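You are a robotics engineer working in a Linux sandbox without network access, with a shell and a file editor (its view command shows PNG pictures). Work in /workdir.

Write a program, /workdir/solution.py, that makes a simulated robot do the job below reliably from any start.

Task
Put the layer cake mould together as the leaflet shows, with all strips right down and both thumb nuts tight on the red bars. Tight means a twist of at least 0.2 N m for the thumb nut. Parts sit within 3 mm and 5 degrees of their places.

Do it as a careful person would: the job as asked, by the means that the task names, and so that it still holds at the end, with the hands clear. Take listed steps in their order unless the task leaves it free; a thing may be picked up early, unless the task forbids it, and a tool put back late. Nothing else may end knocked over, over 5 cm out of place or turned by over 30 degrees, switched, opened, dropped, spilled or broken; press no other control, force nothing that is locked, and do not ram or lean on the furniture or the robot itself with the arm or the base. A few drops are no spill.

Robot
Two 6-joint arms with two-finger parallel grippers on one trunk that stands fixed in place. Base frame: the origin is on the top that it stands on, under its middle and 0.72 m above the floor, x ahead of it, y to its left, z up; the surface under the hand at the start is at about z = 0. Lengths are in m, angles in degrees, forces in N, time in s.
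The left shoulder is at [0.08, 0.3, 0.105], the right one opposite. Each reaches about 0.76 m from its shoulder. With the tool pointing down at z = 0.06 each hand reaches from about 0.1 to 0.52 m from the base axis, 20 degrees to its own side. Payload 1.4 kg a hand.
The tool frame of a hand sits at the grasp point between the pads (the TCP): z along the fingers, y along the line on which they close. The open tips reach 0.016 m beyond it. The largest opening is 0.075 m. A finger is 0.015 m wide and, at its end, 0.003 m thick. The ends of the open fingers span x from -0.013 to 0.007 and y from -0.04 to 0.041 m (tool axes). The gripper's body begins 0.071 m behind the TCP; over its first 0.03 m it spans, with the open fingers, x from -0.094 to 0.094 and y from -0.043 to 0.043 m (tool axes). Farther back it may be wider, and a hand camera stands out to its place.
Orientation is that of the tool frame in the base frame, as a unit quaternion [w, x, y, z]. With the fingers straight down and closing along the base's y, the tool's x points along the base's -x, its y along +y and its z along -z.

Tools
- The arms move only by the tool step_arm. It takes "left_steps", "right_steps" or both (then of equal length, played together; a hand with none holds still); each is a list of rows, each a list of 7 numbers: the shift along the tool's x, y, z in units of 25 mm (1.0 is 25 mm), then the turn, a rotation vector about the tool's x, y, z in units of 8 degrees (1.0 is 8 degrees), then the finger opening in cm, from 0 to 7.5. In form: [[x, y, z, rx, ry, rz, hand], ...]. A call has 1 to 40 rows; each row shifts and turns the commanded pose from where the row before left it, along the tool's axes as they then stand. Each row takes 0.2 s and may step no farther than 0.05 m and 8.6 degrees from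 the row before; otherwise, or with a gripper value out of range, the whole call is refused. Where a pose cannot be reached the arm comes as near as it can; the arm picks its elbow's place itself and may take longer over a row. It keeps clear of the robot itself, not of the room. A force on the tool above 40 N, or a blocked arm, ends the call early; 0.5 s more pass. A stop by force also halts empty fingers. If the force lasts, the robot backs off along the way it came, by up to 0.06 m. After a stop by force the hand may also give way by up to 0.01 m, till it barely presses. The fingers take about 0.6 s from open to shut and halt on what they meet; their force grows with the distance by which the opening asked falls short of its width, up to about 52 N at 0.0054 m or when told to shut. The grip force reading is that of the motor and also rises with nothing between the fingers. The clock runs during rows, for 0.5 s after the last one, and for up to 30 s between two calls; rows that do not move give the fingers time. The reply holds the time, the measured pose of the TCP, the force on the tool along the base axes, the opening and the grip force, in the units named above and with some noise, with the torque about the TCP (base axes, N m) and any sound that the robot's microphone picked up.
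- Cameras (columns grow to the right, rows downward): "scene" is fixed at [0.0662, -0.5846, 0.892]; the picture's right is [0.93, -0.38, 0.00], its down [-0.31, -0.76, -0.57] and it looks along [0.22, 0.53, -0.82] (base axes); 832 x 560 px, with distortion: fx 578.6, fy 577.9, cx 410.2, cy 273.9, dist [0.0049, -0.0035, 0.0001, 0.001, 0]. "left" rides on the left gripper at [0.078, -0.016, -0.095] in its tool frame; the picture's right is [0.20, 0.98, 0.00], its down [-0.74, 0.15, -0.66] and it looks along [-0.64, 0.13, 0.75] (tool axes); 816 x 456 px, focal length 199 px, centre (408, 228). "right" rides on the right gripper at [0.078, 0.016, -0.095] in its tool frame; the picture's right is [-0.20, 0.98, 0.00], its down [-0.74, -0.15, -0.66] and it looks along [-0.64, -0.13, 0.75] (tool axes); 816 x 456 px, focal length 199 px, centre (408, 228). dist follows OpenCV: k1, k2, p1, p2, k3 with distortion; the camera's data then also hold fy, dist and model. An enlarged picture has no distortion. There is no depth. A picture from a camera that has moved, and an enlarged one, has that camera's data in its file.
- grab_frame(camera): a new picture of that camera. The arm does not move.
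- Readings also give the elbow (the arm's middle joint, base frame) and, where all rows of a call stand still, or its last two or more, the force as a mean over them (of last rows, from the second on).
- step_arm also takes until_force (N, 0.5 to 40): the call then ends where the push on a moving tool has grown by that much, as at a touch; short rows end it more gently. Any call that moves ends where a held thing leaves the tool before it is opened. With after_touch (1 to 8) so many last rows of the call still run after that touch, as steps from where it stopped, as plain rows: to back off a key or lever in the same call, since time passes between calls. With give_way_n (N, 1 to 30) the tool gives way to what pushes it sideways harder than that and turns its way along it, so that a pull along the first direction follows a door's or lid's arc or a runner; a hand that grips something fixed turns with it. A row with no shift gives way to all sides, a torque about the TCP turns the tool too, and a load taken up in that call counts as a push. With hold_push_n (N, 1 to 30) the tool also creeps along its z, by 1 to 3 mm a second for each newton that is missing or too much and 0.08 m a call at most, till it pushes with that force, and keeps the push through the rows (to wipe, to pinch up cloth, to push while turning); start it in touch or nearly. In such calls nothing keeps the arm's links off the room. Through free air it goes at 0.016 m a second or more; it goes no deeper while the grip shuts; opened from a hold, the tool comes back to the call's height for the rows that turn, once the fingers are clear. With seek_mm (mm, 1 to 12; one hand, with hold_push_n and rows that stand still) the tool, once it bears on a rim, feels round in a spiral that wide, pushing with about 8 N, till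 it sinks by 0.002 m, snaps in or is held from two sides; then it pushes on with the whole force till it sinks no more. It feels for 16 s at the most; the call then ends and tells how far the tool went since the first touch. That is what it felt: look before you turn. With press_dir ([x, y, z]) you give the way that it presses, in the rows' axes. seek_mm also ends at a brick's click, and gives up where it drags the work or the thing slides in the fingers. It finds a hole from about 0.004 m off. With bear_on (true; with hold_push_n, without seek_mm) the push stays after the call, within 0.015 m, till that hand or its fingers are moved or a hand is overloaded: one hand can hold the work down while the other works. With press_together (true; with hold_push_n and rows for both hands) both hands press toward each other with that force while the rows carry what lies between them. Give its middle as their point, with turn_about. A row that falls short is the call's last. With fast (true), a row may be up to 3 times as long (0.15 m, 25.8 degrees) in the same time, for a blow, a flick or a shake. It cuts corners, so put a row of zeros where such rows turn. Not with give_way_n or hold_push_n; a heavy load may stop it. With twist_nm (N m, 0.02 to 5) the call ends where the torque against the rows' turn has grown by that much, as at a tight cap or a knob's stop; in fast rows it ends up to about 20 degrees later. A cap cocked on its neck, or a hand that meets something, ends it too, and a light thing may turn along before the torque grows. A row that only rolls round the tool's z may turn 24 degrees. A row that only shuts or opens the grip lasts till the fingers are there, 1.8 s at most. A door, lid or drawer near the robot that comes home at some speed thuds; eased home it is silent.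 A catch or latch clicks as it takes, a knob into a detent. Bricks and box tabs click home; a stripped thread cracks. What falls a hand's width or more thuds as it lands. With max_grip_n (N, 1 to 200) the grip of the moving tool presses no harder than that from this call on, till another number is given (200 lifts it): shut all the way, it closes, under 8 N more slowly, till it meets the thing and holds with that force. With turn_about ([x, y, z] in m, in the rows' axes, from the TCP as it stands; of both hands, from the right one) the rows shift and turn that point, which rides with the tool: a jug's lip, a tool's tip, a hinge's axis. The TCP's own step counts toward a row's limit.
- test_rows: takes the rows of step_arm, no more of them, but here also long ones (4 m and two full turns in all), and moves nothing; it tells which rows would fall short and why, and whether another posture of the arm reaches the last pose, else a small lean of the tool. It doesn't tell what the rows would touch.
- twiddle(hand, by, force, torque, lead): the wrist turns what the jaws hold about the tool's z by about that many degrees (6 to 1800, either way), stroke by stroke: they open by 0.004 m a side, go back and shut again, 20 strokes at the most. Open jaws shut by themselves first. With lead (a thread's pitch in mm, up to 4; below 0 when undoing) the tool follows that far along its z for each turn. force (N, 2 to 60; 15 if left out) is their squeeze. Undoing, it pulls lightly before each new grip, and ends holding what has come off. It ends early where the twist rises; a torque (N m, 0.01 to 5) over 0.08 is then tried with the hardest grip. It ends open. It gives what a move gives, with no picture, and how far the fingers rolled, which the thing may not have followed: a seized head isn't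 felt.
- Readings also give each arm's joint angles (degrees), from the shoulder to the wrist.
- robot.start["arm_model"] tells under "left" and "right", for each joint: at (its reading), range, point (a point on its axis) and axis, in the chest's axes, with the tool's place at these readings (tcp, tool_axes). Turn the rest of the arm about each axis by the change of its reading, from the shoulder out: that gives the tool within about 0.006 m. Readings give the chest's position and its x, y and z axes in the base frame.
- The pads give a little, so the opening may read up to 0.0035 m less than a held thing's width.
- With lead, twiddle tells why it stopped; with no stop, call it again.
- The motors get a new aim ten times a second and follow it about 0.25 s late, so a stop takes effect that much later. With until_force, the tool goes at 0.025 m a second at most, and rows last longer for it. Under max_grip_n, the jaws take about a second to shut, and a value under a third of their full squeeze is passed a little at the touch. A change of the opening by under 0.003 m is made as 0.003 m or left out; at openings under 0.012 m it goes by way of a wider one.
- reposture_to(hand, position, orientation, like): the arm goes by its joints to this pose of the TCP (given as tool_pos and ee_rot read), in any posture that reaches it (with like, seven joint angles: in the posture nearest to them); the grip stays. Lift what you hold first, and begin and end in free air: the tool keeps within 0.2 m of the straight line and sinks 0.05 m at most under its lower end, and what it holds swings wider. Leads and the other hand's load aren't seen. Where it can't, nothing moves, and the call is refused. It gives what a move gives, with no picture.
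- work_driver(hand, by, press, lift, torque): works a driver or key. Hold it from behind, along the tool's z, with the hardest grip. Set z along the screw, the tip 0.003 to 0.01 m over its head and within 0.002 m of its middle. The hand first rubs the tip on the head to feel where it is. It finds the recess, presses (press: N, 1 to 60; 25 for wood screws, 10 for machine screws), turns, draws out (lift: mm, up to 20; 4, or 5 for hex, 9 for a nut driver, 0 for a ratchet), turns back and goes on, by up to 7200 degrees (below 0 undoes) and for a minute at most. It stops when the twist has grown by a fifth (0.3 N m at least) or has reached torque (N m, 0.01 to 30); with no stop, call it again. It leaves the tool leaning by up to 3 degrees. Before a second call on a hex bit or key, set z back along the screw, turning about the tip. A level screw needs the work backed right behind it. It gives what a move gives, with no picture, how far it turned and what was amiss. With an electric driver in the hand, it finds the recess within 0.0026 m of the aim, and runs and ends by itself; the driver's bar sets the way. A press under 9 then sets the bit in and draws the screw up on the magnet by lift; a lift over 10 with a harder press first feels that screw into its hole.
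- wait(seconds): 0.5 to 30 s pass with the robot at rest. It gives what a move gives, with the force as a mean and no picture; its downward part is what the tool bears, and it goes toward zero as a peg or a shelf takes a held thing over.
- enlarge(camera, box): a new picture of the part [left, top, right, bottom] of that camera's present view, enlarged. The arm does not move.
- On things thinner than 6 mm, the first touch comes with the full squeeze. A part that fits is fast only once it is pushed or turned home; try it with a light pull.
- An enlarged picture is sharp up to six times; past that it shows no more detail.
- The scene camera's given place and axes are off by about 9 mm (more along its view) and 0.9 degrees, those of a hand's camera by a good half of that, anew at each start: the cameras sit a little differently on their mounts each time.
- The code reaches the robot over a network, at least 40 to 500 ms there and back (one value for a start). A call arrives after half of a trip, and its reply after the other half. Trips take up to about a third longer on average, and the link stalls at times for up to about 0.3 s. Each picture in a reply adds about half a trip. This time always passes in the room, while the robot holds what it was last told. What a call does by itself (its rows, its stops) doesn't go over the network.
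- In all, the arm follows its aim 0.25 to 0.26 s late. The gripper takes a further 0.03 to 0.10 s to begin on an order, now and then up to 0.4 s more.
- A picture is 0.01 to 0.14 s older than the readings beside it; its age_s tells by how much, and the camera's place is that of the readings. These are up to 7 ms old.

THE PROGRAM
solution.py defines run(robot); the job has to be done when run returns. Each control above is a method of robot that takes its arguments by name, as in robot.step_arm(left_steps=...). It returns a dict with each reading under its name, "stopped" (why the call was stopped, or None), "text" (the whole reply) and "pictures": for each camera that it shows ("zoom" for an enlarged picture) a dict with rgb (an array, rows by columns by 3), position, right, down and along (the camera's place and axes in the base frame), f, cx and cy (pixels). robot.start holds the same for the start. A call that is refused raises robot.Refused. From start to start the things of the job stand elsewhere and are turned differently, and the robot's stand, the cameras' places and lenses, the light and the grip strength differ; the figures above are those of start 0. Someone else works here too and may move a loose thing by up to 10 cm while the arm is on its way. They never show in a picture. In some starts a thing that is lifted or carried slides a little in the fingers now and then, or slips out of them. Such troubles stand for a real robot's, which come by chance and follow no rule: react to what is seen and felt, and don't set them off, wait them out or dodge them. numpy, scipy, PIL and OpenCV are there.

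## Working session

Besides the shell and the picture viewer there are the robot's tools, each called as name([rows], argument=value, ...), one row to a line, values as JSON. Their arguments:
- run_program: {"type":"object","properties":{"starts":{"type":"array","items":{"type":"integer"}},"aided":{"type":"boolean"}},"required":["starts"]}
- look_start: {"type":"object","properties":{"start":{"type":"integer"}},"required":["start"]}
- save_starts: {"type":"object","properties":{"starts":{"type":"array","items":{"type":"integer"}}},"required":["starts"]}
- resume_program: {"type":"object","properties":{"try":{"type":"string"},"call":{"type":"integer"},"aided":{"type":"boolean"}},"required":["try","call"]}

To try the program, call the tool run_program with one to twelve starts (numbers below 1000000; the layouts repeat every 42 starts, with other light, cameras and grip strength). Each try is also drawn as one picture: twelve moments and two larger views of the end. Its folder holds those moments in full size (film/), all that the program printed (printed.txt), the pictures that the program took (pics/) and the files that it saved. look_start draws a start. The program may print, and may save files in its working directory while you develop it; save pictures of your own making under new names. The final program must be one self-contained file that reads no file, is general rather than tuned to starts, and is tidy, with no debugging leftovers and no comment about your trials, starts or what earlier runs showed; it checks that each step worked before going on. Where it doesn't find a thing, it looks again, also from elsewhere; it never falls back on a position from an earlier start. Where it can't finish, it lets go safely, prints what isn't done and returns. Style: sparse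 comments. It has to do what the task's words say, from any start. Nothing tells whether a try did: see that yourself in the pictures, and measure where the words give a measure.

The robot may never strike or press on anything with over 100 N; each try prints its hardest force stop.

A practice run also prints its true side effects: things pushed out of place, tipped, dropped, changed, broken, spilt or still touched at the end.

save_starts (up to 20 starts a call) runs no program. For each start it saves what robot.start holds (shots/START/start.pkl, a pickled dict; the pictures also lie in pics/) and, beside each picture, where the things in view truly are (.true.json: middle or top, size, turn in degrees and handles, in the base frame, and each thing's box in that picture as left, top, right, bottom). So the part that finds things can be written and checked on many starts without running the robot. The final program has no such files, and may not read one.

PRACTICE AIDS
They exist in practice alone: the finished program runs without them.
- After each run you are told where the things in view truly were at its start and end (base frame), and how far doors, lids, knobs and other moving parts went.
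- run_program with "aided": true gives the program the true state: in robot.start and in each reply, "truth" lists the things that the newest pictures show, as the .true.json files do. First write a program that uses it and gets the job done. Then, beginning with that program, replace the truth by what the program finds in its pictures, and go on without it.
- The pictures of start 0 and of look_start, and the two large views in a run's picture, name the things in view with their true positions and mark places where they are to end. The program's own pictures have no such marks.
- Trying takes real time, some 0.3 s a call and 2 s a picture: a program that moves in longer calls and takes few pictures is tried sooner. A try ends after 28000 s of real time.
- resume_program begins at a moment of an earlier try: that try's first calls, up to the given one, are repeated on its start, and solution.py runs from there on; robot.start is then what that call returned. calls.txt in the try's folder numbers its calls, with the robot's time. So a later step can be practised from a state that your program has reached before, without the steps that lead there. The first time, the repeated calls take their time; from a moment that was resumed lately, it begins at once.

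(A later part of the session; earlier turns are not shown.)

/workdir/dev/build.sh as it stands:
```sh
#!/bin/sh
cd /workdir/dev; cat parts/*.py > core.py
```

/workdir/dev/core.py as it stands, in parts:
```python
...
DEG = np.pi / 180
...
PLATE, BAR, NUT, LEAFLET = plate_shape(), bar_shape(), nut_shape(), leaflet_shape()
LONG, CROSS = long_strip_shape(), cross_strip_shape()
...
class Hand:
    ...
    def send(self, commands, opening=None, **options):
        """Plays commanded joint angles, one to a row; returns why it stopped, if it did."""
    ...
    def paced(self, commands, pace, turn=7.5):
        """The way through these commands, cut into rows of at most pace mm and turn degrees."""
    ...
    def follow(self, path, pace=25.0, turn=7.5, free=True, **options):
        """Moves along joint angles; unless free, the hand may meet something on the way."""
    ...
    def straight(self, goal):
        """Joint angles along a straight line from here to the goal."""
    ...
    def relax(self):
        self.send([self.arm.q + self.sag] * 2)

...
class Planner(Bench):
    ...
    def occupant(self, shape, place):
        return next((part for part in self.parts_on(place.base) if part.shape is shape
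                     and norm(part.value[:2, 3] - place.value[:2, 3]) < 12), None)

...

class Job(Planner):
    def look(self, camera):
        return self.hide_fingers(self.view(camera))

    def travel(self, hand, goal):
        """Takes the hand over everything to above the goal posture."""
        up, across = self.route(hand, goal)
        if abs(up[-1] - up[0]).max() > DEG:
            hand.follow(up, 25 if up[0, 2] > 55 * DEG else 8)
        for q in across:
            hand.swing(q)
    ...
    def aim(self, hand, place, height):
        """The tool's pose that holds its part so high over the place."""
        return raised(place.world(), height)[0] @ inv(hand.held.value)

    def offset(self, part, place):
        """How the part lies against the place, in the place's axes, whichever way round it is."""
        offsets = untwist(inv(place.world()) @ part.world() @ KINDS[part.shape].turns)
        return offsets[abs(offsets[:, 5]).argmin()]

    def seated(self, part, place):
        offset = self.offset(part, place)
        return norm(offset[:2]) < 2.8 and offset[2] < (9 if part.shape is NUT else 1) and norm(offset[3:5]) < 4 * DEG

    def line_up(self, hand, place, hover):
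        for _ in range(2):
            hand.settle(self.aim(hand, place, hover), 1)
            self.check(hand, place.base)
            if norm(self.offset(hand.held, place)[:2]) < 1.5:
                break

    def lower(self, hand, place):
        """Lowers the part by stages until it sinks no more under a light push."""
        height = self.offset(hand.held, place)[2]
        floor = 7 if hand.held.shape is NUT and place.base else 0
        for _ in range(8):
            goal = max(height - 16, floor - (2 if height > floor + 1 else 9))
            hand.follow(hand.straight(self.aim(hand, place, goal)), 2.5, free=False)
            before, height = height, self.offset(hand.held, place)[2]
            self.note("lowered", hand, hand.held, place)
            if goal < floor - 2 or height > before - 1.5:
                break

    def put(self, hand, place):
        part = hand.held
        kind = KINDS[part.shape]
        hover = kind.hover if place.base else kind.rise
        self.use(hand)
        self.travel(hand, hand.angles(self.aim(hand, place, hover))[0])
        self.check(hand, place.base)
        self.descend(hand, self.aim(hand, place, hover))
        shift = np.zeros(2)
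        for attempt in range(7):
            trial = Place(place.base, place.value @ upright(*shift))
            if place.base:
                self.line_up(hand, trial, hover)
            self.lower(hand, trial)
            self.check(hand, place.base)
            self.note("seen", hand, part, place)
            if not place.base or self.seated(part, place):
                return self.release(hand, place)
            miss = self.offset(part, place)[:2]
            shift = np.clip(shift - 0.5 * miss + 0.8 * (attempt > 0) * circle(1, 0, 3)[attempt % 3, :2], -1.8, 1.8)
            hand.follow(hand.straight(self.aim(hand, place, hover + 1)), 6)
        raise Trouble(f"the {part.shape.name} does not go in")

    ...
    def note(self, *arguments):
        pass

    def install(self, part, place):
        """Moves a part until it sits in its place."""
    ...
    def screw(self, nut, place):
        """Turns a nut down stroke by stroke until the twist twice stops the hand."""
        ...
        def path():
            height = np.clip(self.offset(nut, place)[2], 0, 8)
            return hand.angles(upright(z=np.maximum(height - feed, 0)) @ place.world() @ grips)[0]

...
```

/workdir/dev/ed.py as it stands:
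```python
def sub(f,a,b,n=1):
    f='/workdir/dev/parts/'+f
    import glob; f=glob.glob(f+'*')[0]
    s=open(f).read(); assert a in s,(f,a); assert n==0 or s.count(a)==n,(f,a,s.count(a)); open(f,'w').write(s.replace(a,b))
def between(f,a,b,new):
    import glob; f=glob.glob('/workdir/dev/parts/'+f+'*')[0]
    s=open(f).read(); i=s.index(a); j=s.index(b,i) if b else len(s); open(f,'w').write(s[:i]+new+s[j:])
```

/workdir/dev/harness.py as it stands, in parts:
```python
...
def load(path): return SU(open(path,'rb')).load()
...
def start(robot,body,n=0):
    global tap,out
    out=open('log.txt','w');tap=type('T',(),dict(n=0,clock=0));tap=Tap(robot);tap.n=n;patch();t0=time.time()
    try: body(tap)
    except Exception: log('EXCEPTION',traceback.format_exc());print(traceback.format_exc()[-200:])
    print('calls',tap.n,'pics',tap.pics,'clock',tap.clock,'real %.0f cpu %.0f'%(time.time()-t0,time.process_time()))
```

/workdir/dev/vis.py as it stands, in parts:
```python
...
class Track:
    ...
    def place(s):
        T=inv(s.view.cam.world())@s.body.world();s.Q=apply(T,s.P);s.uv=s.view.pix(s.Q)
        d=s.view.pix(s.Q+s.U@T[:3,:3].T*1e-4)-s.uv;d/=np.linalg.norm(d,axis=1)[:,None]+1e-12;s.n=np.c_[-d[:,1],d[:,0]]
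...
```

```bash
cd /workdir/runs; sed -n 1,140p 030_start1/log.txt | grep -vE "swing" | cut -c1-200
```

```text
[   1    1.4]   follow left miss [-0.1   0.06  0.28 -0.2  -0.03 -0.05] [-0.26 -0.53 -1.5  -0.02 -0.14  0.04] F [ 4.6 -0.5  2.5] gap 75.0
[   3    3.6]   follow left miss [-0.03  0.06 -0.05 -0.23 -0.07 -0.01] [ 1.19  0.13 -0.19 -0.07  0.22  0.02] F [2.2 2.3 2.1] gap 75.0
[   4    4.6]   follow right miss [-0.09  0.02  0.02  0.09 -0.01  0.01] [-0.59 -0.24 -0.12  0.11 -0.06 -0.1 ] F [-0.3 -0.7 -1. ] gap 75.0
[   6    6.8]   follow right miss [-0.29  0.38 -0.01  0.02 -0.31 -0.5 ] [ 0.04  0.41 -1.1   0.22 -0.4   0.22] F [ 0.2 -1.4  1.6] gap 75.0
[   7    6.8]   confirm scene base plate blur 9.7 sup 0.82 chi 61 moved [-33.08  38.35  -0.02  -0.12  -0.11   0.62] b0.82/981
[   7    6.8]   CONFIRM-NOT scene long strip holder blur 5.2 sup 0.36 chi 8 moved [0. 0. 0. 0. 0. 0.] l0.18/185 l0.30/262 l0.15/262 l0.50/262 l0.50/262
[   7    6.8]   confirm scene cross strip holder blur 4.3 sup 0.78 chi 10 moved [-1.49 -2.62  0.01  0.02 -0.   -1.86] c0.73/136 c0.77/191 c0.82/198 c0.79/198
[   7    6.8]   confirm scene clamp bar blur 6.5 sup 0.82 chi 0 moved [ 0.57 -0.06  0.01 -0.01  0.02  1.65] c0.82/238
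[   7    6.8]   confirm scene clamp bar blur 7.7 sup 0.84 chi 2 moved [ 0.74 -1.05  0.03  0.01  0.01  0.16] c0.84/238
[   7    6.8]   confirm scene thumb nut blur 5.2 sup 0.83 chi 0 moved [-1.02 -0.2  -0.   -0.    0.   -0.11] t0.83/110
[   7    6.8]   confirm scene thumb nut blur 4.0 sup 0.83 chi 2 moved [-2.61 -0.29 -0.02 -0.   -0.    0.08] t0.83/112
[   9    6.8] fingers left True [-0.88  1.87  2.87  0.05  0.17 -0.05]
[  11   14.2]   follow left miss [-0.13 -0.13 -0.12  0.4   0.02  0.1 ] [-1.41  0.54  1.51 -0.07 -0.16  0.21] F [-1.   2.9 -3.7] gap 75.0
[  12   14.2]   confirm left base plate blur 30.9 sup 0.79 chi 6 moved [ 5.93 -2.17  0.    0.    0.01  0.01] b0.79/978
[  12   14.2]   confirm left cross strip holder blur 0.4 sup 0.65 chi 7 moved [-2.25 -0.54 -0.09  0.02  0.01  0.04] c0.57/150 c0.64/194 c0.67/194 c0.63/194
[  12   14.2]   confirm left clamp bar blur 0.3 sup 0.77 chi 3 moved [ 0.75 -0.58  0.01 -0.   -0.01  0.49] c0.77/238
[  12   14.2]   confirm left clamp bar blur 0.3 sup 0.78 chi 9 moved [-0.64  2.03 -0.02  0.    0.03  0.34] c0.78/238
[  12   14.2]   confirm left thumb nut blur 0.6 sup 0.66 chi 26 moved [ 3.95  2.7  -0.09  0.    0.    0.11] t0.66/109
[  14   18.2]   follow left miss [-0.11  0.02  0.07  0.05 -0.1  -0.09] [-0.02 -0.64 -0.34  0.08 -0.12  0.  ] F [ 1.9 -1.5  0. ] gap 75.0
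[  15   18.2]   confirm left base plate blur 1.6 sup 0.75 chi 4 moved [ 0.12 -1.3   0.04 -0.   -0.   -0.09] b0.75/986
[  15   18.2]   confirm left cross strip holder blur 0.5 sup 0.72 chi 19 moved [ 1.6  -1.02 -0.02  0.01 -0.04  0.26] c0.77/125 c0.74/202 c0.70/200 c0.67/196
[  15   18.2]   confirm left clamp bar blur 0.3 sup 0.80 chi 4 moved [-0.9   0.55 -0.07 -0.01  0.02 -0.04] c0.80/238
[  15   18.2]   confirm left clamp bar blur 0.3 sup 0.73 chi 7 moved [ 1.14  0.11 -0.09  0.    0.01  0.02] c0.73/238
[  15   18.2]   confirm left thumb nut blur 0.2 sup 0.69 chi 3 moved [ 0.01 -1.03 -0.08 -0.   -0.   -0.07] t0.69/109
[  15   18.2]   confirm left long strip holder blur 6.4 sup 0.77 chi 15 moved [-3.32 -4.62  0.12 -0.02 -0.   -1.77] l0.75/183 l0.74/262 l0.74/262 l0.77/262 l0.80/262
[  17   22.6]   follow left miss [ 0.01 -0.41  0.5  -0.28 -0.4  -0.1 ] [-1.17 -0.72  1.38 -0.12 -0.44 -0.11] F [-3.7  4.2 -4.5] gap 75.0
[  18   22.6]   confirm left base plate blur 4.1 sup 0.82 chi 6 moved [-0.29 -7.99  0.02  0.02  0.01  0.04] b0.82/919
[  18   22.6]   confirm left long strip holder blur 0.4 sup 0.78 chi 3 moved [-0.16  0.4   0.01 -0.   -0.01  0.04] l0.76/153 l0.62/36 l0.59/64 l0.77/136 l0.85/206
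[  18   22.6]   confirm left thumb nut blur 0.5 sup 0.78 chi 8 moved [ 0.51 -0.1  -0.09  0.    0.    0.  ] t0.78/109
[  18   22.6]   confirm left thumb nut blur 0.3 sup 0.85 chi 2 moved [-0.51  0.42 -0.02 -0.   -0.    0.03] t0.85/109
[  20   26.4]   follow left miss [ 0.01  0.49 -0.36  0.14 -0.11  0.2 ] [ 1.09  0.53 -0.75 -0.1  -0.27  0.19] F [ 1.3 -0.1  1.9] gap 75.0
[  21   26.4]   confirm left base plate blur 1.3 sup 0.79 chi 11 moved [-2.72 -0.66  0.03  0.06 -0.02 -0.06] b0.79/977
[  21   26.4]   confirm left long strip holder blur 0.4 sup 0.80 chi 6 moved [ 0.15  0.24  0.02 -0.01 -0.04  0.02] l0.73/168 l0.80/256 l0.83/256 l0.81/256 l0.79/256
[  21   26.4]   confirm left cross strip holder blur 0.3 sup 0.69 chi 11 moved [-1.03 -2.93 -0.1   0.03 -0.02  0.12] c0.73/137 c0.66/183 c0.68/194 c0.69/194
[  21   26.4]   confirm left clamp bar blur 0.2 sup 0.78 chi 0 moved [-0.02  0.14  0.01 -0.    0.    0.05] c0.78/238
[  21   26.4]   CONFIRM-NOT left thumb nut blur 0.3 sup 0.42 chi 1 moved [-0.  0.  0.  0. -0.  0.] t0.42/109
[  21   26.4]   confirm left thumb nut blur 0.2 sup 0.68 chi 1 moved [ 0.45 -0.8  -0.03  0.    0.   -0.04] t0.68/109
[  23   26.4] fingers right True [-4.32 -0.64  6.61  0.2   0.05 -0.47]
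[  25   31.5]   follow left miss [-0.02 -0.27 -0.14  0.01  0.12  0.2 ] [ 0.53 -0.22  1.35  0.11  0.41  0.21] F [-1.6 -0.5 -0.1] gap 75.0
[  27   34.1]   follow right miss [-0.19  0.22  0.14 -0.08 -0.11 -0.09] [-0.42  0.14 -1.44  0.25 -0.14 -0.08] F [ 0.3  0.2 -2.7] gap 75.0
[  28   34.1]   confirm right base plate blur 32.2 sup 0.83 chi 0 moved [ 0.32  0.14 -0.    0.    0.    0.02] b0.83/988
[  28   34.1]   confirm right long strip holder blur 0.3 sup 0.76 chi 1 moved [ 0.07 -0.02  0.01 -0.    0.03 -0.01] l0.78/177 l0.69/155 l0.73/225 l0.75/226 l0.81/225
[  28   34.1]   confirm right thumb nut blur 0.4 sup 0.80 chi 4 moved [ 0.34  0.13 -0.06 -0.   -0.    0.04] t0.80/81
[  28   34.1]   confirm right thumb nut blur 0.3 sup 0.80 chi 4 moved [-0.63  0.59  0.16  0.    0.    0.06] t0.80/110
[  30   38.1]   follow right miss [0.27 0.   0.22 0.02 0.02 0.1 ] [-1.    1.21 -0.92 -0.25 -0.07  0.14] F [-0.4  1.4 -2.5] gap 75.0
[  31   38.1]   confirm right base plate blur 5.9 sup 0.88 chi 6 moved [-2.   -0.37  0.    0.    0.01 -0.15] b0.88/996
[  31   38.1]   confirm right clamp bar blur 0.4 sup 0.83 chi 1 moved [ 0.36  0.22  0.04 -0.01 -0.    0.02] c0.83/238
[  31   38.1]   confirm right clamp bar blur 0.4 sup 0.85 chi 0 moved [-0.19 -0.07  0.01  0.01 -0.   -0.04] c0.85/238
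[  31   38.1]   confirm right thumb nut blur 0.4 sup 0.88 chi 3 moved [ 0.67 -0.71 -0.02 -0.    0.   -0.02] t0.88/108
[  33   42.2]   follow right miss [-0.04 -0.17 -0.48  0.3   0.01 -0.1 ] [-0.47  0.8   3.53 -0.34 -0.1   0.07] F [4.6 1.9 3.9] gap 75.0
[  34   42.2]   confirm right base plate blur 2.3 sup 0.88 chi 3 moved [-0.68 -0.34  0.    0.01 -0.01 -0.05] b0.88/995
[  34   42.2]   confirm right long strip holder blur 0.2 sup 0.71 chi 6 moved [-0.18 -0.    0.04 -0.05  0.03 -0.01] l0.50/110 l0.66/228 l0.69/196 l0.73/171 l0.76/142
[  34   42.2]   confirm right thumb nut blur 0.3 sup 0.72 chi 3 moved [-0.22  0.09 -0.02 -0.   -0.    0.02] t0.72/73
[  34   42.2]   confirm right thumb nut blur 0.2 sup 0.81 chi 8 moved [-0.75 -0.25  0.14 -0.    0.    0.03] t0.81/110
[  36   45.7]   follow right miss [-0.04  0.39 -0.25 -0.03  0.13 -0.01] [ 1.34  0.55 -0.4  -0.14 -0.12 -0.03] F [1.7 1.5 1.8] gap 75.0
[  37   45.7]   confirm right base plate blur 3.5 sup 0.78 chi 5 moved [-0.5  -0.51 -0.   -0.01  0.01 -0.04] b0.78/803
[  37   45.7]   confirm right long strip holder blur 0.9 sup 0.84 chi 6 moved [ 0.2  -0.19 -0.02 -0.03  0.02  0.  ] l0.83/93 l0.82/225 l0.84/175 l0.85/112 l0.85/51
[  37   45.7]   confirm right cross strip holder blur 0.6 sup 0.79 chi 24 moved [ 0.29 -0.14  0.15 -0.   -0.06  0.09] c0.67/103 c0.80/180 c0.77/180 c0.77/169
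[  37   45.7]   confirm right clamp bar blur 0.3 sup 0.87 chi 2 moved [ 0.57  0.23  0.1  -0.01 -0.03 -0.02] c0.87/219
[  37   45.7]   confirm right clamp bar blur 0.3 sup 0.82 chi 1 moved [-0.28 -0.08  0.06  0.    0.   -0.04] c0.82/169
[  37   45.7]   confirm right thumb nut blur 0.3 sup 0.77 chi 2 moved [ 0.08 -0.11 -0.07  0.   -0.   -0.  ] t0.77/89
[  37   45.7]   confirm right thumb nut blur 0.1 sup 0.79 chi 0 moved [ 0.01 -0.03  0.03  0.   -0.   -0.  ] t0.79/110
[  37   45.7] at base plate [ 305.11 -137.06    0.39] yaw -8.4 truth ([0.31, -0.134, 0.039], -8.0)
[  37   45.7] at long strip holder [347.37 128.68   0.26] yaw 83.4 truth ([0.348, 0.132, 0.011], -96.0)
[  37   45.7] at cross strip holder [ 225.17 -401.43   -0.25] yaw 65.9 truth ([0.235, -0.4, 0.011], -113.0)
[  37   45.7] at clamp bar [ 390.23 -349.36    0.13] yaw 76.6 truth ([0.398, -0.345, 0.008], -102.0)
[  37   45.7] at clamp bar [ 484.44 -420.79    0.02] yaw -85.4 truth ([0.492, -0.415, 0.008], -85.0)
[  37   45.7] at thumb nut [608.14 129.59  -0.48] yaw 16.9 truth ([0.604, 0.133, 0.008], 49.0)
[  37   45.7] at thumb nut [506.12 -81.96   0.  ] yaw -51.1 truth ([0.509, -0.077, 0.008], 79.0)
[  37   45.7] at leaflet [ 550.88 -134.1    -0.  ] yaw -3.6 truth ([0.655, -0.137, 0.133], -92.0)
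[  37   45.7] left offsets [ 1.01 -0.12  0.33 -0.83 -0.16  1.67  0.    0.33  0.04 -0.02 -0.    0.  ] base [-0.43  2.81 -1.44 -0.07 -1.05 -0.01] mount [-0.87  2.03  2.87  0.11  0.1  -0.03]
[  37   45.7] right offsets [-1.2  -0.49  0.94  1.25 -0.69 -1.07  0.    0.36  0.1   0.89 -0.    0.  ] base [ 1.41  0.66 -1.85 -0.31 -1.02  0.01] mount [-4.2  -0.65  6.57  0.02  0.18 -0.59]
[  37   45.7] SNAPSHOT install
[  37   45.7] plan long strip 1.56 right lean 15 [-31.85   0.    43.43] to base plate [  0.  -22.5   9. ]
[  39   54.6]   follow right miss [ 0.01  0.23 -0.53  0.57  0.1   0.18] [-0.39 -0.49  0.61  0.11 -0.26 -0.25] F [-1.6 -1.9 -1.3] gap 75.0
[  40   54.6]   confirm right long strip holder blur 1.6 sup 0.77 chi 6 moved [ 0.04 -0.14 -0.01  0.01 -0.01 -0.09] l0.56/169 l0.71/208 l0.79/147 l0.85/233 l0.70/233
[  41   56.5]   follow right miss [ 0.   -0.7   1.27 -0.89 -0.01  0.1 ] [-0.41 -0.43 -0.21 -0.21  0.23 -0.  ] F [-4.2 -6.3 -3. ] gap 20.2
[  43   58.4]   follow right miss [-0.02 -0.04  0.18 -0.18 -0.1  -0.31] [ 0.05  0.21 -0.49  0.06  0.08  0.29] F [ -7.2 -12.   -4.7] gap 20.2
[  44   60.2]   follow right miss [-0.09  0.98 -0.11 -0.17  0.07  0.19] [-1.75  1.13 -7.09  0.22 -0.65 -0.37] F [2.1 1.2 2.5] gap 20.2
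[  45   60.2]   confirm right long strip holder blur 1.1 sup 0.72 chi 12 moved [ 0.5   0.62  0.    0.01 -0.    0.18] l0.82/129 l0.61/197 l0.74/141 l0.76/225 l0.73/188
[  45   60.2]   settle right [-0.77 -0.71 -7.72  0.23 -0.66 -0.12]
[  46   62.8]   follow right miss [ 0.03 -0.32  0.17 -0.38 -0.06  0.16] [ 1.71  0.    1.46 -0.17  0.5  -0.05] F [ 0.  -1.6  0.4] gap 20.2
[  47   64.0]   grip right 0 gap 4.1 52.0
[  48   65.5]   follow right miss [ 0.03 -0.38 -0.11 -0.01 -0.13 -0.03] [ 1.82 -0.23  3.17 -0.1   0.5   0.12] F [-5.  -6.6 -2.7] gap 4.1
[  49   69.5]   follow right miss [ 0.02 -0.83 -1.12 -0.22 -0.21  0.2 ] [ 7.12  1.48  9.52 -1.26  1.65  0.43] F [-0.8  1.  -2.5] gap 4.1
[  51   71.8]   follow right miss [-0.03  0.15 -0.24 -0.12 -0.07 -0.14] [ 1.15 -1.    0.23  0.18  0.1   0.08] F [-0.6  0.2 -1.9] gap 4.1
[  52   71.8]   confirm right long strip blur 4.3 sup 0.69 chi 1 moved [-0.25 -0.03  0.54 -0.11 -0.15 -0.07] l0.69/126
[  52   71.8]   confirm right base plate blur 2.2 sup 0.85 chi 3 moved [ 0.25 -0.29 -0.    0.02  0.   -0.05] b0.85/892
[  52   71.8]   held [-21.08   0.07 -47.36 -22.62  -0.28 178.5 ]
[  53   75.2]   follow right miss [-0.18 -0.41  0.22 -0.49  0.29 -0.15] [ 2.12  0.51  0.28  0.19  0.69 -0.12] F [1.9 0.4 1.4] gap 4.1
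[  55   79.9]   settle right [ 0.55 -0.08  0.04 -0.13 -0.05  0.17]
[  56   79.9]   confirm right long strip blur 3.0 sup 0.82 chi 0 moved [-0.11  0.04  0.46 -0.05 -0.08  0.01] l0.82/126
[  56   79.9]   confirm right base plate blur 3.1 sup 0.85 chi 0 moved [-0.07 -0.08  0.    0.   -0.    0.04] b0.85/696
[  56   79.9]   held [-21.09   0.03 -46.9  -22.5   -0.36 178.53]
[  57   82.7]   follow right miss [ 0.05  0.22  0.4  -0.51  0.07 -0.12] [-0.81  0.27 -2.41 -0.11 -0.03  0.18] F [1.1 1.4 5.5] gap 4.1
[  57   82.7] lowered long strip off [ 0.2   0.26  0.58  0.16 -0.04 -0.15] F [1.1 1.4 5.5] gap 4.1
[  58   84.1]   follow right miss [-0.06  0.83  1.42 -1.99  0.    0.01] [-2.29  0.53 -8.94 -0.19 -0.2  -0.03] F [ 2.4  1.4 12.6] gap 4.1
[  58   84.1] lowered long strip off [ 0.1   0.68  0.35  0.18 -0.2   0.07] F [ 2.4  1.4 12.6] gap 4.1
[  59   84.1]   confirm right long strip blur 3.2 sup 0.82 chi 0 moved [ 0.   -0.01  0.38 -0.12 -0.09 -0.01] l0.82/91
[  59   84.1]   confirm right base plate blur 2.5 sup 0.83 chi 5 moved [ 0.21  0.07 -0.01  0.01 -0.   -0.  ] b0.83/677
[  59   84.1]   held [-21.21   0.04 -46.52 -22.34  -0.56 178.55]
[  59   84.1] seen long strip off [ 0.07  0.55  1.34  0.04 -0.3   0.07] F [ 2.4  1.4 12.6] gap 4.1 truth [0.307, -0.156, 0.031] 172.0 0 [0.009, 0.053]
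[  60   86.6]   follow right miss [ 0.07  0.28 -0.11  0.12 -0.01  0.05] [-0.46 -0.24 -0.55 -0.15 -0.21  0.06] F [-0.2  0.1 -2.8] gap 4.1
[  60   86.6]   settle right [ 0.45  0.14  1.57  0.17 -0.21 -0.02]
[  61   86.6]   confirm right long strip blur 2.7 sup 0.84 chi 0 moved [-0.03  0.01  0.22 -0.03 -0.04 -0.01] l0.84/126
[  61   86.6]   confirm right base plate blur 2.3 sup 0.84 chi 4 moved [ 0.21 -0.41  0.   -0.    0.   -0.11] b0.84/695
[  61   86.6]   held [-21.23   0.03 -46.29 -22.27  -0.61 178.55]
[  62   89.9]   follow right miss [ 0.06  0.4   0.35 -0.46  0.11  0.07] [-0.94  0.23 -2.9  -0.25 -0.14  0.03] F [-1.   1.7  4.7] gap 4.1
[  62   89.9] lowered long strip off [ 0.37  0.33  1.18  0.26 -0.14  0.02] F [-1.   1.7  4.7] gap 4.1
[  63   90.8]   follow right miss [-0.01  0.39  0.34 -0.46  0.12  0.09] [-0.68  0.48 -2.93 -0.27 -0.13 -0.06] F [-0.9 -0.6  5.3] gap 4.1
[  63   90.8] lowered long strip off [ 0.03  0.7   1.09  0.25 -0.13  0.12] F [-0.9 -0.6  5.3] gap 4.1
[  64   90.8]   confirm right long strip blur 3.1 sup 0.84 chi 0 moved [ 0.11 -0.    0.22 -0.04 -0.16  0.01] l0.84/93
[  64   90.8]   confirm right base plate blur 2.6 sup 0.81 chi 5 moved [-0.22  0.06 -0.    0.    0.    0.04] b0.81/676
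[  64   90.8]   held [-21.39   0.03 -46.1  -22.03  -0.67 178.6 ]
[  64   90.8] seen long strip off [ 0.69  0.41  1.85  0.24 -0.34  0.09] F [-0.9 -0.6  5.3] gap 4.1 truth [0.308, -0.157, 0.031] 172.0 1 [0.009, 0.053]
[  65   93.0]   follow right miss [-0.01  0.24 -0.08 -0.07 -0.05 -0.13] [ 0.17 -0.29 -0.67 -0.03 -0.1   0.13] F [ 0.  -1.2 -1.4] gap 4.1
[  65   93.0]   settle right [ 0.42 -0.57  1.49  0.06 -0.09 -0.12]
[  66   93.0]   confirm right long strip blur 3.5 sup 0.84 chi 0 moved [-0.05  0.04  0.04  0.06  0.    0.01] l0.84/126
[  66   93.0]   confirm right base plate blur 2.5 sup 0.83 chi 2 moved [-0.01  0.02  0.   -0.    0.    0.02] b0.83/694
[  66   93.0]   held [-21.35  -0.01 -46.05 -22.03  -0.58 178.61]
[  67   96.3]   follow right miss [-0.04  0.49  0.29 -0.32 -0.06  0.04] [-1.22  0.5  -2.96 -0.27 -0.37 -0.01] F [-1.  -2.1  4.7] gap 4.1
[  67   96.3] lowered long strip off [ 0.72  0.7   1.43  0.26 -0.37  0.07] F [-1.  -2.1  4.7] gap 4.1
[  68   97.3]   follow right miss [ 0.15  0.49  0.3  -0.33  0.06  0.14] [-1.59  0.06 -2.94 -0.31 -0.3   0.07] F [-1.9  0.1  5.8] gap 4.1
[  68   97.3] lowered long strip off [ 1.03  0.26  1.41  0.32 -0.3   0.  ] F [-1.9  0.1  5.8] gap 4.1
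[  69   97.3]   confirm right long strip blur 3.6 sup 0.81 chi 0 moved [ 0.06 -0.    0.08 -0.05 -0.06  0.02] l0.81/93
[  69   97.3]   confirm right base plate blur 2.2 sup 0.82 chi 3 moved [-0.07  0.13 -0.    0.    0.    0.04] b0.82/675
```

```bash
cd /workdir/dev; cat > /tmp/e.py <<'EOF'
from ed import *
between('h','    def seated(self','    def line_up(','''    def seated(self, part, place):
        """A groove is too shallow to tell by height alone, so a long strip must lie true in it."""
        x, y, z, roll, pitch, yaw = self.offset(part, place)
        true = abs(x) < 2 and abs(y) + 100 * abs(yaw) < 1.4
        return (np.hypot(x, y) < 2.8 and z < 3.2 + rest(part, place) and np.hypot(roll, pitch) < 4 * DEG
                and (true or part.shape is not LONG or place.base is not self.plate))

''')
between('h','    def lower(self','    def put(','''    def lower(self, hand, place):
        """Lowers the part by stages until it sinks no more, and pushes it home."""
        height, floor = self.offset(hand.held, place)[2], rest(hand.held, place)
        for _ in range(8):
            down = height < floor + 3
            goal = height - 8 if down else max(height - 16, floor - 2)
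            hand.follow(hand.straight(self.aim(hand, place, goal)), 2.5, free=False)
            before, height = height, self.offset(hand.held, place)[2]
            self.note("lowered", hand, hand.held, place)
            if height > before - (3 if down else 1.5):
                break

''')
sub('h','''

class Job(Planner):''','''

def rest(part, place):
    """How far above its place a part comes to rest: a nut slides only to the start of the thread."""
    return 7 if part.shape is NUT and place.base else 0


class Job(Planner):''')
sub('e','''        self.send([self.arm.q + self.sag] * 2)''','''        self.send([*self.paced([self.arm.q + self.sag], 25), self.arm.q + self.sag])''')
EOF
PYTHONPATH=/workdir/dev python /tmp/e.py; ./build.sh; ls ../runs/030_start4/*.pkl
cat > ../solution.py <<'EOF'
import sys; sys.path.insert(0,'/workdir/dev')
import harness as H
from core import *
def body(robot):
    job=H.load('/workdir/runs/030_start4/state0280.pkl')
    other=[n for n in job.nuts if n is not job.args[0]][0]
    job.screw(other,[p for p in job.places[NUT] if job.occupant(NUT,p) is other][0])
    job.install(*job.args); job.screw(*job.args)
def run(robot): H.start(robot,body,280)
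EOF
```

```text
../runs/030_start4/state0037.pkl
../runs/030_start4/state0062.pkl
../runs/030_start4/state0086.pkl
../runs/030_start4/state0108.pkl
../runs/030_start4/state0130.pkl
../runs/030_start4/state0157.pkl
../runs/030_start4/state0183.pkl
../runs/030_start4/state0207.pkl
../runs/030_start4/state0230.pkl
../runs/030_start4/state0255.pkl
../runs/030_start4/state0280.pkl
```

resume_program(try="030_start4", call=280, aided=true)

```text
start 4: the program ran to its end; ended at 579 s after 84 calls; force stops 0; side effects: chan nut is still touched; picture: runs/031_start4/film.png
truly, at the start (base frame, m): mould base plate middle [0.242, -0.046, 0.039], turned 10.0 degrees; long mould strip middle [0.243, 0.264, 0.031], turned -84.0 degrees; long mould strip middle [0.283, 0.268, 0.031], turned -84.0 degrees; long mould strip middle [0.322, 0.272, 0.031], turned -84.0 degrees; long mould strip middle [0.362, 0.276, 0.031], turned -84.0 degrees; cross mould strip middle [0.237, -0.35, 0.029], turned -78.0 degrees; cross mould strip middle [0.276, -0.341, 0.029], turned -78.0 degrees; cross mould strip middle [0.315, -0.333, 0.029], turned -78.0 degrees; clamp bar middle [0.394, -0.304, 0.008], turned -91.0 degrees; clamp bar middle [0.456, -0.298, 0.008], turned 72.0 degrees; thumb nut middle [0.5, 0.038, 0.008], turned -10.0 degrees; thumb nut middle [0.434, 0.266, 0.008], turned -130.0 degrees; long strip holder middle [0.302, 0.27, 0.011], turned -84.0 degrees; cross strip holder middle [0.276, -0.341, 0.011], turned -78.0 degrees; sieve middle [0.67, -0.49, 0.046], turned -100.0 degrees; leaflet middle [0.664, -0.055, 0.133], turned -93.0 degrees
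truly, at the end (base frame, m): mould base plate middle [0.247, -0.047, 0.044], turned 9.0 degrees; long mould strip middle [0.251, -0.069, 0.036], turned 9.0 degrees; long mould strip middle [0.236, 0.019, 0.036], turned -171.0 degrees; long mould strip middle [0.243, -0.025, 0.036], turned 9.0 degrees; long mould strip middle [0.258, -0.114, 0.036], turned -171.0 degrees; cross mould strip middle [0.301, -0.039, 0.041], turned 99.0 degrees; cross mould strip middle [0.247, -0.047, 0.038], turned 99.0 degrees; cross mould strip middle [0.193, -0.056, 0.035], turned 99.0 degrees; clamp bar middle [0.16, -0.063, 0.056], turned -81.0 degrees; clamp bar middle [0.333, -0.034, 0.065], turned 99.0 degrees; thumb nut middle [0.332, -0.033, 0.081], turned -90.0 degrees; thumb nut middle [0.434, 0.266, 0.008], turned -130.0 degrees; long strip holder middle [0.302, 0.27, 0.011], turned -84.0 degrees; cross strip holder middle [0.276, -0.341, 0.011], turned -78.0 degrees; leaflet middle [0.664, -0.055, 0.133], turned -93.0 degrees
[357] Once more, as the right arm was held up
[358] Once more, as the right arm was held up
[359] Once more, as the right arm was held up
[360] Once more, as the right arm was held up
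[361] Once more, as the right arm was held up
[362] Once more, as the right arm was held up
[363] Once more, as the right arm was held up
[364] Once more, as the right arm was held up
y", line 64, in g
    r=f(self,*a,**k)
  File "/workdir/dev/core.py", line 1407, in install
    raise Trouble(f"a {part.shape.name} is not in its place")
core.Trouble: a thumb nut is not in its place

calls 364 pics 14 clock 579.4 real 281 cpu 12
```

```bash
cd /workdir/runs; cut -c1-210 031_start4/log.txt | head -130
```

```text
[ 280    0.0] SNAPSHOT screw
[ 280    0.0] plan stroke left 23 lean 5
[ 281  391.8]   follow left miss [ 0.07  0.16 -0.08  0.51 -0.02  0.05] [-1.52  1.45 -0.51 -0.32 -0.49  0.09] F [-4.   3.5 -2.6] gap 43.9
[ 282  392.8]   swing left [50.37 39.71 48.83 78.49 88.5   1.75] miss [ 0.01 -0.19  0.55 -0.38  0.02  0.15] sag [0. 0. 0. 0. 0. 0.]
[ 283  393.8]   follow left miss [-0.06  0.01 -0.58  0.27 -0.09 -0.15] [ 1.16 -0.28  2.25 -0.08  0.29 -0.09] F [ 0.3 -0.6  0.2] gap 43.9
[ 284  393.8]   confirm left base plate blur 7.2 sup 0.80 chi 6 moved [-0.22 -0.36  0.    0.   -0.   -0.13] b0.77/110 c0.82/176 c0.87/33 t0.84/108 l0.59/96 l0.63/45 l0.51/119 c0.82/126 c0.84/93 c0.80/49
[ 285  396.5]   follow left miss [-0.16  0.63 -1.11  0.54 -0.02  0.05] [ 1.69 -1.04  0.04 -0.   -0.06  0.21] F [ 3.4 -4.2  2.3] gap 43.9
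[ 286  398.9]   follow left miss [ 0.05 -0.2  -0.25 -0.14  0.11  0.37] [-0.32  1.8   2.48 -0.59 -0.07  0.36] F [ 4.5 -5.9  1.8] gap 43.9
[ 287  398.9]   confirm left base plate blur 4.7 sup 0.77 chi 6 moved [ 0.12 -0.34  0.01  0.   -0.    0.06] b0.79/204 c0.82/135 c0.83/114 t0.83/107 l0.59/107 l0.48/118 l0.54/112 l0.78/39 c0.81/153 c0.71/128 c0.
[ 287  398.9] stroke thumb nut off [ 0.16 -0.33  7.23 -1.95  0.54 -0.05] F [ 4.5 -5.9  1.8] gap 43.9 truth [0.329, -0.031, 0.078] -75.0 0 [0.07, 0.086]
[ 288  401.9]   settle left [-0.19 -1.44  0.26  0.   -0.05  0.01]
[ 289  403.1]   grip left 0 gap 28.9 58.2
[ 290  409.9]   follow left miss [ 0.12 -0.19  0.26 -0.25 -0.28 -0.02] [ 1.6  -0.58 -0.11  0.24  0.22 -0.16] F [ 3.7 -5.7  0.6] gap 28.9
[ 291  411.9]   grip left 44 gap 43.9 0.1
[ 292  415.7]   follow left miss [-0.05 -0.42  0.42 -0.43  0.04  0.05] [ 0.49  0.42  1.07 -0.42 -0.09  0.13] F [ 3.1 -3.1  0.9] gap 43.9
[ 293  415.7]   confirm left base plate blur 4.4 sup 0.78 chi 4 moved [-0.17 -0.2   0.   -0.   -0.   -0.  ] b0.80/206 c0.81/132 c0.82/119 t0.82/108 l0.61/110 l0.53/121 l0.58/113 l0.80/39 c0.83/153 c0.73/130 c0.
[ 293  415.7] stroke thumb nut off [ 0.1  -0.32  6.42 -2.26  0.77 -0.05] F [ 3.1 -3.1  0.9] gap 43.9 truth [0.329, -0.031, 0.078] 65.0 0 [0.07, 0.086]
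[ 293  415.7]   settle left [ 0.05  0.03  0.3  -0.33 -0.02  0.11]
[ 294  418.0]   grip left 0 gap 28.6 57.4
[ 295  424.8]   follow left miss [ 0.11  0.13 -0.31  0.26 -0.18 -0.11] [ 1.3  -0.63  0.22 -0.04  0.19 -0.21] F [ 4.4 -6.4  2.2] gap 28.6
[ 296  426.8]   grip left 44 gap 43.7 0.0
[ 297  430.6]   follow left miss [-0.1  -0.07 -0.05 -0.11  0.06 -0.2 ] [ 0.71  0.87  0.7  -0.24 -0.02 -0.08] F [ 4.2 -3.9  0.9] gap 43.7
[ 298  430.6]   confirm left base plate blur 3.8 sup 0.78 chi 3 moved [-0.07 -0.17  0.   -0.    0.   -0.05] b0.80/209 c0.82/131 c0.83/120 t0.83/107 l0.62/110 l0.53/120 l0.57/112 l0.77/40 c0.85/153 c0.65/130 c0.
[ 298  430.6] stroke thumb nut off [ 0.08 -0.37  5.72 -2.42  0.92 -0.06] F [ 4.2 -3.9  0.9] gap 43.7 truth [0.329, -0.03, 0.077] -154.0 0 [0.069, 0.085]
[ 298  430.6]   settle left [ 0.4   0.99  0.08 -0.27  0.09 -0.16]
[ 299  432.9]   grip left 0 gap 28.3 58.3
[ 300  439.7]   follow left miss [ 0.09  0.22 -0.35  0.32 -0.22 -0.65] [ 1.27 -0.94 -0.22 -0.13  0.26 -0.72] F [ 4.3 -5.1  1.8] gap 27.0
[ 301  441.3]   grip left 44 gap 44.2 0.0
[ 302  445.3]   follow left miss [-0.05  0.07 -0.43  0.22 -0.17  0.07] [-0.28  0.81  1.5  -0.07 -0.21  0.13] F [ 4.3 -4.5  1.2] gap 44.2
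[ 303  445.3]   confirm left base plate blur 3.8 sup 0.78 chi 2 moved [-0.08 -0.04  0.   -0.   -0.    0.03] b0.80/202 c0.82/130 c0.83/113 t0.83/107 l0.60/106 l0.54/120 l0.58/112 l0.78/39 c0.85/153 c0.69/130 c0.
[ 303  445.3] stroke thumb nut off [ 0.06 -0.42  5.07 -2.51  1.19 -0.07] F [ 4.3 -4.5  1.2] gap 44.2 truth [0.329, -0.03, 0.076] -2.0 0 [0.068, 0.084]
[ 303  445.3]   settle left [-0.32  0.76  1.25 -0.12 -0.15  0.16]
[ 304  447.2]   grip left 0 gap 27.0 58.5
[ 305  453.9]   follow left miss [ 0.09 -0.24  0.01  0.02 -0.45 -0.46] [ 2.09 -0.85  1.25  0.31  0.38 -0.57] F [ 3.9 -5.7  0.8] gap 26.8
[ 306  456.0]   grip left 44 gap 43.9 0.1
[ 307  459.7]   follow left miss [ 0.09  0.02 -0.    0.04  0.06  0.12] [-0.44 -0.25 -0.12  0.02  0.07  0.02] F [ 4.9 -4.7  1.4] gap 43.9
[ 308  459.7]   confirm left base plate blur 3.8 sup 0.78 chi 2 moved [ 0.08 -0.03  0.   -0.    0.    0.09] b0.80/206 c0.82/128 c0.84/115 t0.85/107 l0.62/108 l0.53/121 l0.63/111 l0.70/38 c0.84/153 c0.63/130 c0.
[ 308  459.7] stroke thumb nut off [ 0.07 -0.47  4.27 -2.65  1.26 -0.07] F [ 4.9 -4.7  1.4] gap 43.9 truth [0.329, -0.03, 0.075] 133.0 0 [0.067, 0.083]
[ 308  459.7]   settle left [-0.14 -0.28 -0.81  0.07  0.08  0.16]
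[ 309  461.7]   grip left 0 gap 27.0 57.5
[ 310  468.4]   follow left miss [ 0.08  0.07 -0.06  0.07 -0.14 -0.36] [ 0.93 -0.48 -0.39 -0.05  0.15 -0.43] F [ 4.  -5.7  2.3] gap 27.0
[ 311  470.5]   grip left 44 gap 43.9 0.1
[ 312  474.3]   follow left miss [-0.01 -0.   -0.26  0.19  0.08  0.2 ] [ 0.31  0.49  1.11 -0.09  0.06  0.22] F [ 4.3 -3.8  1.3] gap 43.9
[ 313  474.3]   confirm left base plate blur 4.0 sup 0.78 chi 1 moved [-0.05 -0.02 -0.   -0.   -0.    0.  ] b0.80/205 c0.84/128 c0.80/113 t0.83/108 l0.61/109 l0.50/120 l0.59/110 l0.79/39 c0.84/153 c0.69/130 c0.
[ 313  474.3] stroke thumb nut off [ 0.05 -0.48  3.45 -2.69  1.38 -0.07] F [ 4.3 -3.8  1.3] gap 43.9 truth [0.329, -0.03, 0.075] -91.0 0 [0.067, 0.083]
[ 313  474.3]   settle left [ 0.19  0.45  0.03 -0.09  0.11  0.21]
[ 314  476.1]   grip left 0 gap 27.0 58.3
[ 315  482.9]   follow left miss [ 0.13 -0.25  0.33 -0.29 -0.29 -0.67] [ 1.79 -0.98  0.    0.26  0.23 -0.82] F [ 2.6 -3.8  0.9] gap 27.0
[ 316  484.5]   grip left 44 gap 43.9 0.0
[ 317  488.3]   follow left miss [ 0.   -0.19  0.07  0.02  0.12  0.01] [ 0.46 -0.19  0.97 -0.14  0.08  0.01] F [ 4.  -4.5  0.3] gap 43.9
[ 318  488.3]   confirm left base plate blur 3.9 sup 0.78 chi 2 moved [ 0.05  0.03 -0.   -0.   -0.    0.08] b0.80/207 c0.83/125 c0.85/114 t0.85/107 l0.57/109 l0.49/121 l0.60/110 l0.74/42 c0.81/153 c0.61/130 c0.
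[ 318  488.3] stroke thumb nut off [ 0.06 -0.5   2.62 -2.81  1.43 -0.07] F [ 4.  -4.5  0.3] gap 43.9 truth [0.328, -0.03, 0.074] 44.0 0 [0.066, 0.082]
[ 318  488.3]   settle left [ 0.78 -0.3   0.14 -0.1   0.1   0.13]
[ 319  490.2]   grip left 0 gap 27.0 57.9
[ 320  497.0]   follow left miss [ 0.26 -0.5   0.69 -0.51 -0.19 -0.57] [ 2.54 -0.66  0.11  0.32  0.1  -0.86] F [ 6.  -7.8  1.5] gap 26.8
[ 321  498.6]   grip left 44 gap 43.9 0.0
[ 322  502.4]   follow left miss [ 0.15 -0.13 -0.09  0.41 -0.    0.29] [-0.58 -1.43  1.32  0.16  0.05  0.12] F [ 5.2 -4.9  2.3] gap 43.9
[ 323  502.4]   confirm left base plate blur 4.0 sup 0.77 chi 3 moved [-0.29 -0.07 -0.   -0.    0.   -0.09] b0.78/200 c0.83/121 c0.85/107 t0.83/108 l0.60/110 l0.50/125 l0.61/113 l0.80/30 c0.83/152 c0.59/128 c0.
[ 323  502.4] stroke thumb nut off [ 0.05 -0.52  1.84 -2.81  1.5  -0.07] F [ 5.2 -4.9  2.3] gap 43.9 truth [0.328, -0.03, 0.073] 179.0 0 [0.065, 0.081]
[ 323  502.4]   settle left [-1.49 -1.83  0.76  0.15  0.04 -0.04]
[ 324  504.3]   grip left 0 gap 27.0 57.9
[ 325  511.1]   follow left miss [ 0.03  0.03 -0.26  0.21  0.11 -0.89] [-0.02 -0.9   1.01 -0.   -0.11 -0.93] F [ 4.1 -4.7  2.2] gap 27.0
[ 326  512.7]   grip left 44 gap 43.9 0.0
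[ 327  516.7]   follow left miss [-0.01 -0.29  0.25 -0.25  0.01  0.03] [ 0.16  0.17  0.95 -0.28 -0.08  0.07] F [ 2.3 -2.9  0.3] gap 43.9
[ 328  516.7]   confirm left base plate blur 4.8 sup 0.78 chi 1 moved [ 0.17  0.02 -0.   -0.    0.    0.06] b0.80/204 c0.82/125 c0.83/111 t0.83/108 l0.61/109 l0.53/119 l0.59/112 l0.76/42 c0.84/153 c0.61/130 c0.
[ 328  516.7] stroke thumb nut off [ 0.05 -0.54  1.07 -2.86  1.51 -0.07] F [ 2.3 -2.9  0.3] gap 43.9 truth [0.329, -0.03, 0.072] -46.0 0 [0.064, 0.08]
[ 328  516.7]   settle left [ 0.54  0.31  0.06 -0.23 -0.1   0.17]
[ 329  518.7]   grip left 0 gap 27.0 58.4
[ 330  525.5]   follow left miss [ 0.21  0.22 -0.44  0.5  -0.2  -0.28] [ 2.15 -0.54  0.05 -0.24  0.26 -0.46] F [ 4.9 -7.5  2.8] gap 26.8
[ 331  527.1]   grip left 44 gap 43.9 0.1
[ 332  531.1]   follow left miss [ 0.17 -0.2   0.16 -0.    0.08  0.17] [-0.71 -0.85  0.65 -0.07  0.07  0.01] F [ 4.2 -3.9  1.8] gap 43.9
[ 333  531.1]   confirm left base plate blur 3.9 sup 0.76 chi 1 moved [-0.02  0.08 -0.   -0.    0.    0.03] b0.78/204 c0.82/121 c0.85/109 t0.83/108 l0.58/108 l0.49/124 l0.60/113 l0.69/37 c0.84/153 c0.58/130 c0.
[ 333  531.1] stroke thumb nut off [ 0.04 -0.56  0.39 -2.85  1.56 -0.07] F [ 4.2 -3.9  1.8] gap 43.9 truth [0.328, -0.03, 0.071] 89.0 0 [0.063, 0.079]
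[ 333  531.1]   settle left [-0.58 -0.97 -0.01 -0.07  0.08  0.05]
[ 334  532.9]   grip left 0 gap 27.0 58.0
[ 335  539.1] TEXT step_arm stopped in row 25 (left hand): the torque grew by the amount asked; the commanded pose is now the measured one []
[ 335  539.1]   follow left miss [  0.68  -4.51   7.09   1.77  -0.29 -49.16] [ -0.32  -1.52   1.04  -4.46  -0.43 -49.38] F [-1.3  4.3 -0.1] gap 27.0
[ 337  541.3]   grip left 44 gap 43.9 0.0
[ 338  544.5]   follow left miss [-0.14 -0.03 -0.33 -0.19  0.18 -1.2 ] [ 0.9   1.7   1.57 -0.56 -0.   -1.03] F [ 4.4 -3.4  1.6] gap 43.9
[ 339  544.5]   confirm left base plate blur 3.5 sup 0.78 chi 1 moved [-0.21  0.02 -0.   -0.    0.   -0.05] b0.80/204 c0.82/130 c0.85/115 t0.83/108 l0.58/111 l0.51/121 l0.60/112 l0.76/40 c0.83/152 c0.77/130 c0.
[ 339  544.5] stroke thumb nut off [ 0.04 -0.56 -0.16 -2.82  1.61 -0.07] F [ 4.4 -3.4  1.6] gap 43.9 truth [0.329, -0.03, 0.071] -87.0 0 [0.063, 0.079]
[ 340  547.5]   settle left [-0.32 -0.03 -0.48 -0.33 -0.01 -0.75]
[ 341  548.7]   grip left 0 gap 28.1 57.9
[ 342  549.8] TEXT step_arm stopped in row 3 (left hand): the torque grew by the amount asked; the commanded pose is now the measured one []
[ 342  549.8]   follow left miss [   7.25    0.09   -0.27   -0.22   -9.59 -213.42] [ -2.08   1.31  -0.38  12.04  -0.   138.93] F [-0.2  0.6  0.1] gap 27.8
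[ 344  552.2]   grip left 44 gap 43.9 0.0
[ 345  553.4]   follow left miss [ 0.06  0.09 -0.79  0.77  0.01 -0.03] [-0.15 -0.32  2.81  0.07  0.03 -0.09] F [-3.2  3.2 -1.9] gap 43.9
[ 345  553.4] SNAPSHOT install
[ 345  553.4] plan thumb nut 0.62 right lean 10 [ 0.71 -2.66 19.72] to base plate [88.  0. 63.]
[ 346  555.7]   follow left miss [-0.03 -0.23 -0.   -0.12 -0.    0.33] [ 0.1   0.89  1.63 -0.33 -0.11  0.38] F [ 3.3 -4.6  2.2] gap 43.9
[ 347  557.4]   swing left [-30. -25. 113.  75.  90.   0.] miss [ 0.22  0.09 -0.08  0.23  0.08  0.21] sag [0. 0. 0. 0. 0. 0.]
[ 348  558.4]   follow left miss [-0.03  0.1  -0.08  0.02  0.03 -0.11] [ 0.29 -0.25  0.02  0.03 -0.04 -0.08] F [0.2 1.5 1.6] gap 43.9
[ 349  560.0]   swing right [ 46.5   28.15  67.96  79.86  86.22 -38.68] miss [ 0.03  0.13 -0.26  0.35  0.01 -0.38] sag [0. 0. 0. 0. 0. 0.]
[ 350  561.0]   follow right miss [-0.15 -0.13  0.26 -0.05  0.2  -0.08] [-1.66  0.8  -0.01 -0.12 -0.18 -0.08] F [-4.4 -3.5 -2.4] gap 38.0
[ 351  561.0]   confirm right base plate blur 3.2 sup 0.77 chi 5 moved [0.67 1.   0.01 0.   0.   0.13] b0.80/212 c0.76/167 c0.83/128 t0.82/108 l0.63/133 l0.48/123 l0.58/121 l0.76/47 c0.82/154 c0.76/133 c0.60/11
[ 352  563.1]   follow right miss [-0.11  0.35 -0.22 -0.14 -0.17  0.04] [ 0.8   1.15 -1.49  0.11  0.12 -0.15] F [2.4 2.3 1.8] gap 43.9
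[ 353  563.1]   confirm right base plate blur 2.4 sup 0.77 chi 2 moved [-0.06  0.31  0.    0.    0.   -0.  ] b0.79/213 c0.74/175 c0.84/129 t0.83/108 l0.59/135 l0.55/102 l0.56/122 l0.55/53 c0.86/130 c0.66/134 c0
[ 353  563.1]   settle right [ 1.18  1.03 -1.63  0.16  0.12 -0.16]
[ 354  565.7]   follow right miss [ 0.1  -0.11 -0.06 -0.18  0.31  0.1 ] [ 0.77  0.74  0.87 -0.44  0.06  0.04] F [-0.3 -0.4  1.8] gap 43.9
[ 355  566.9]   grip right 0 gap 28.9 57.9
[ 356  568.3]   follow right miss [ 0.08 -0.4  -1.56  1.44 -0.   -0.02] [ 2.08 -0.17  9.21 -0.31  0.4   0.15] F [-6.9 -6.3 -9. ] gap 28.9
[ 357  569.5] PRINT Once more, as the right arm was held up
[ 357  569.5] SNAPSHOT recover
[ 357  569.5] plan thumb nut 0.18 right lean 10 [ 0.79 -2.85 18.41] to base plate [88.  0. 63.]
[ 358  571.0] PRINT Once more, as the right arm was held up
[ 358  571.0] SNAPSHOT recover
[ 358  571.0] plan thumb nut 0.18 right lean 10 [ 0.79 -2.85 18.41] to base plate [88.  0. 63.]
[ 359  572.4] PRINT Once more, as the right arm was held up
[ 359  572.4] SNAPSHOT recover
[ 359  572.4] plan thumb nut 0.18 right lean 10 [ 0.79 -2.85 18.41] to base plate [88.  0. 63.]
[ 360  573.9] PRINT Once more, as the right arm was held up
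[ 360  573.9] SNAPSHOT recover
[ 360  573.9] plan thumb nut 0.18 right lean 10 [ 0.79 -2.85 18.41] to base plate [88.  0. 63.]
[ 361  575.4] PRINT Once more, as the right arm was held up
[ 361  575.4] SNAPSHOT recover
[ 361  575.4] plan thumb nut 0.18 right lean 10 [ 0.79 -2.85 18.41] to base plate [88.  0. 63.]
[ 362  576.8] PRINT Once more, as the right arm was held up
[ 362  576.8] SNAPSHOT recover
[ 362  576.8] plan thumb nut 0.18 right lean 10 [ 0.79 -2.85 18.41] to base plate [88.  0. 63.]
[ 363  578.1] PRINT Once more, as the right arm was held up
[ 363  578.1] SNAPSHOT recover
[ 363  578.1] plan thumb nut 0.18 right lean 10 [ 0.79 -2.85 18.41] to base plate [88.  0. 63.]
[ 364  579.4] PRINT Once more, as the right arm was held up
[ 364  579.4] SNAPSHOT recover
[ 364  579.4] EXCEPTION Traceback (most recent call last):
  File "/workdir/dev/harness.py", line 116, in start
    try: body(tap)
         ~~~~^^^^^
  File "solution.py", line 8, in body
    job.install(*job.args); job.screw(*job.args)
```

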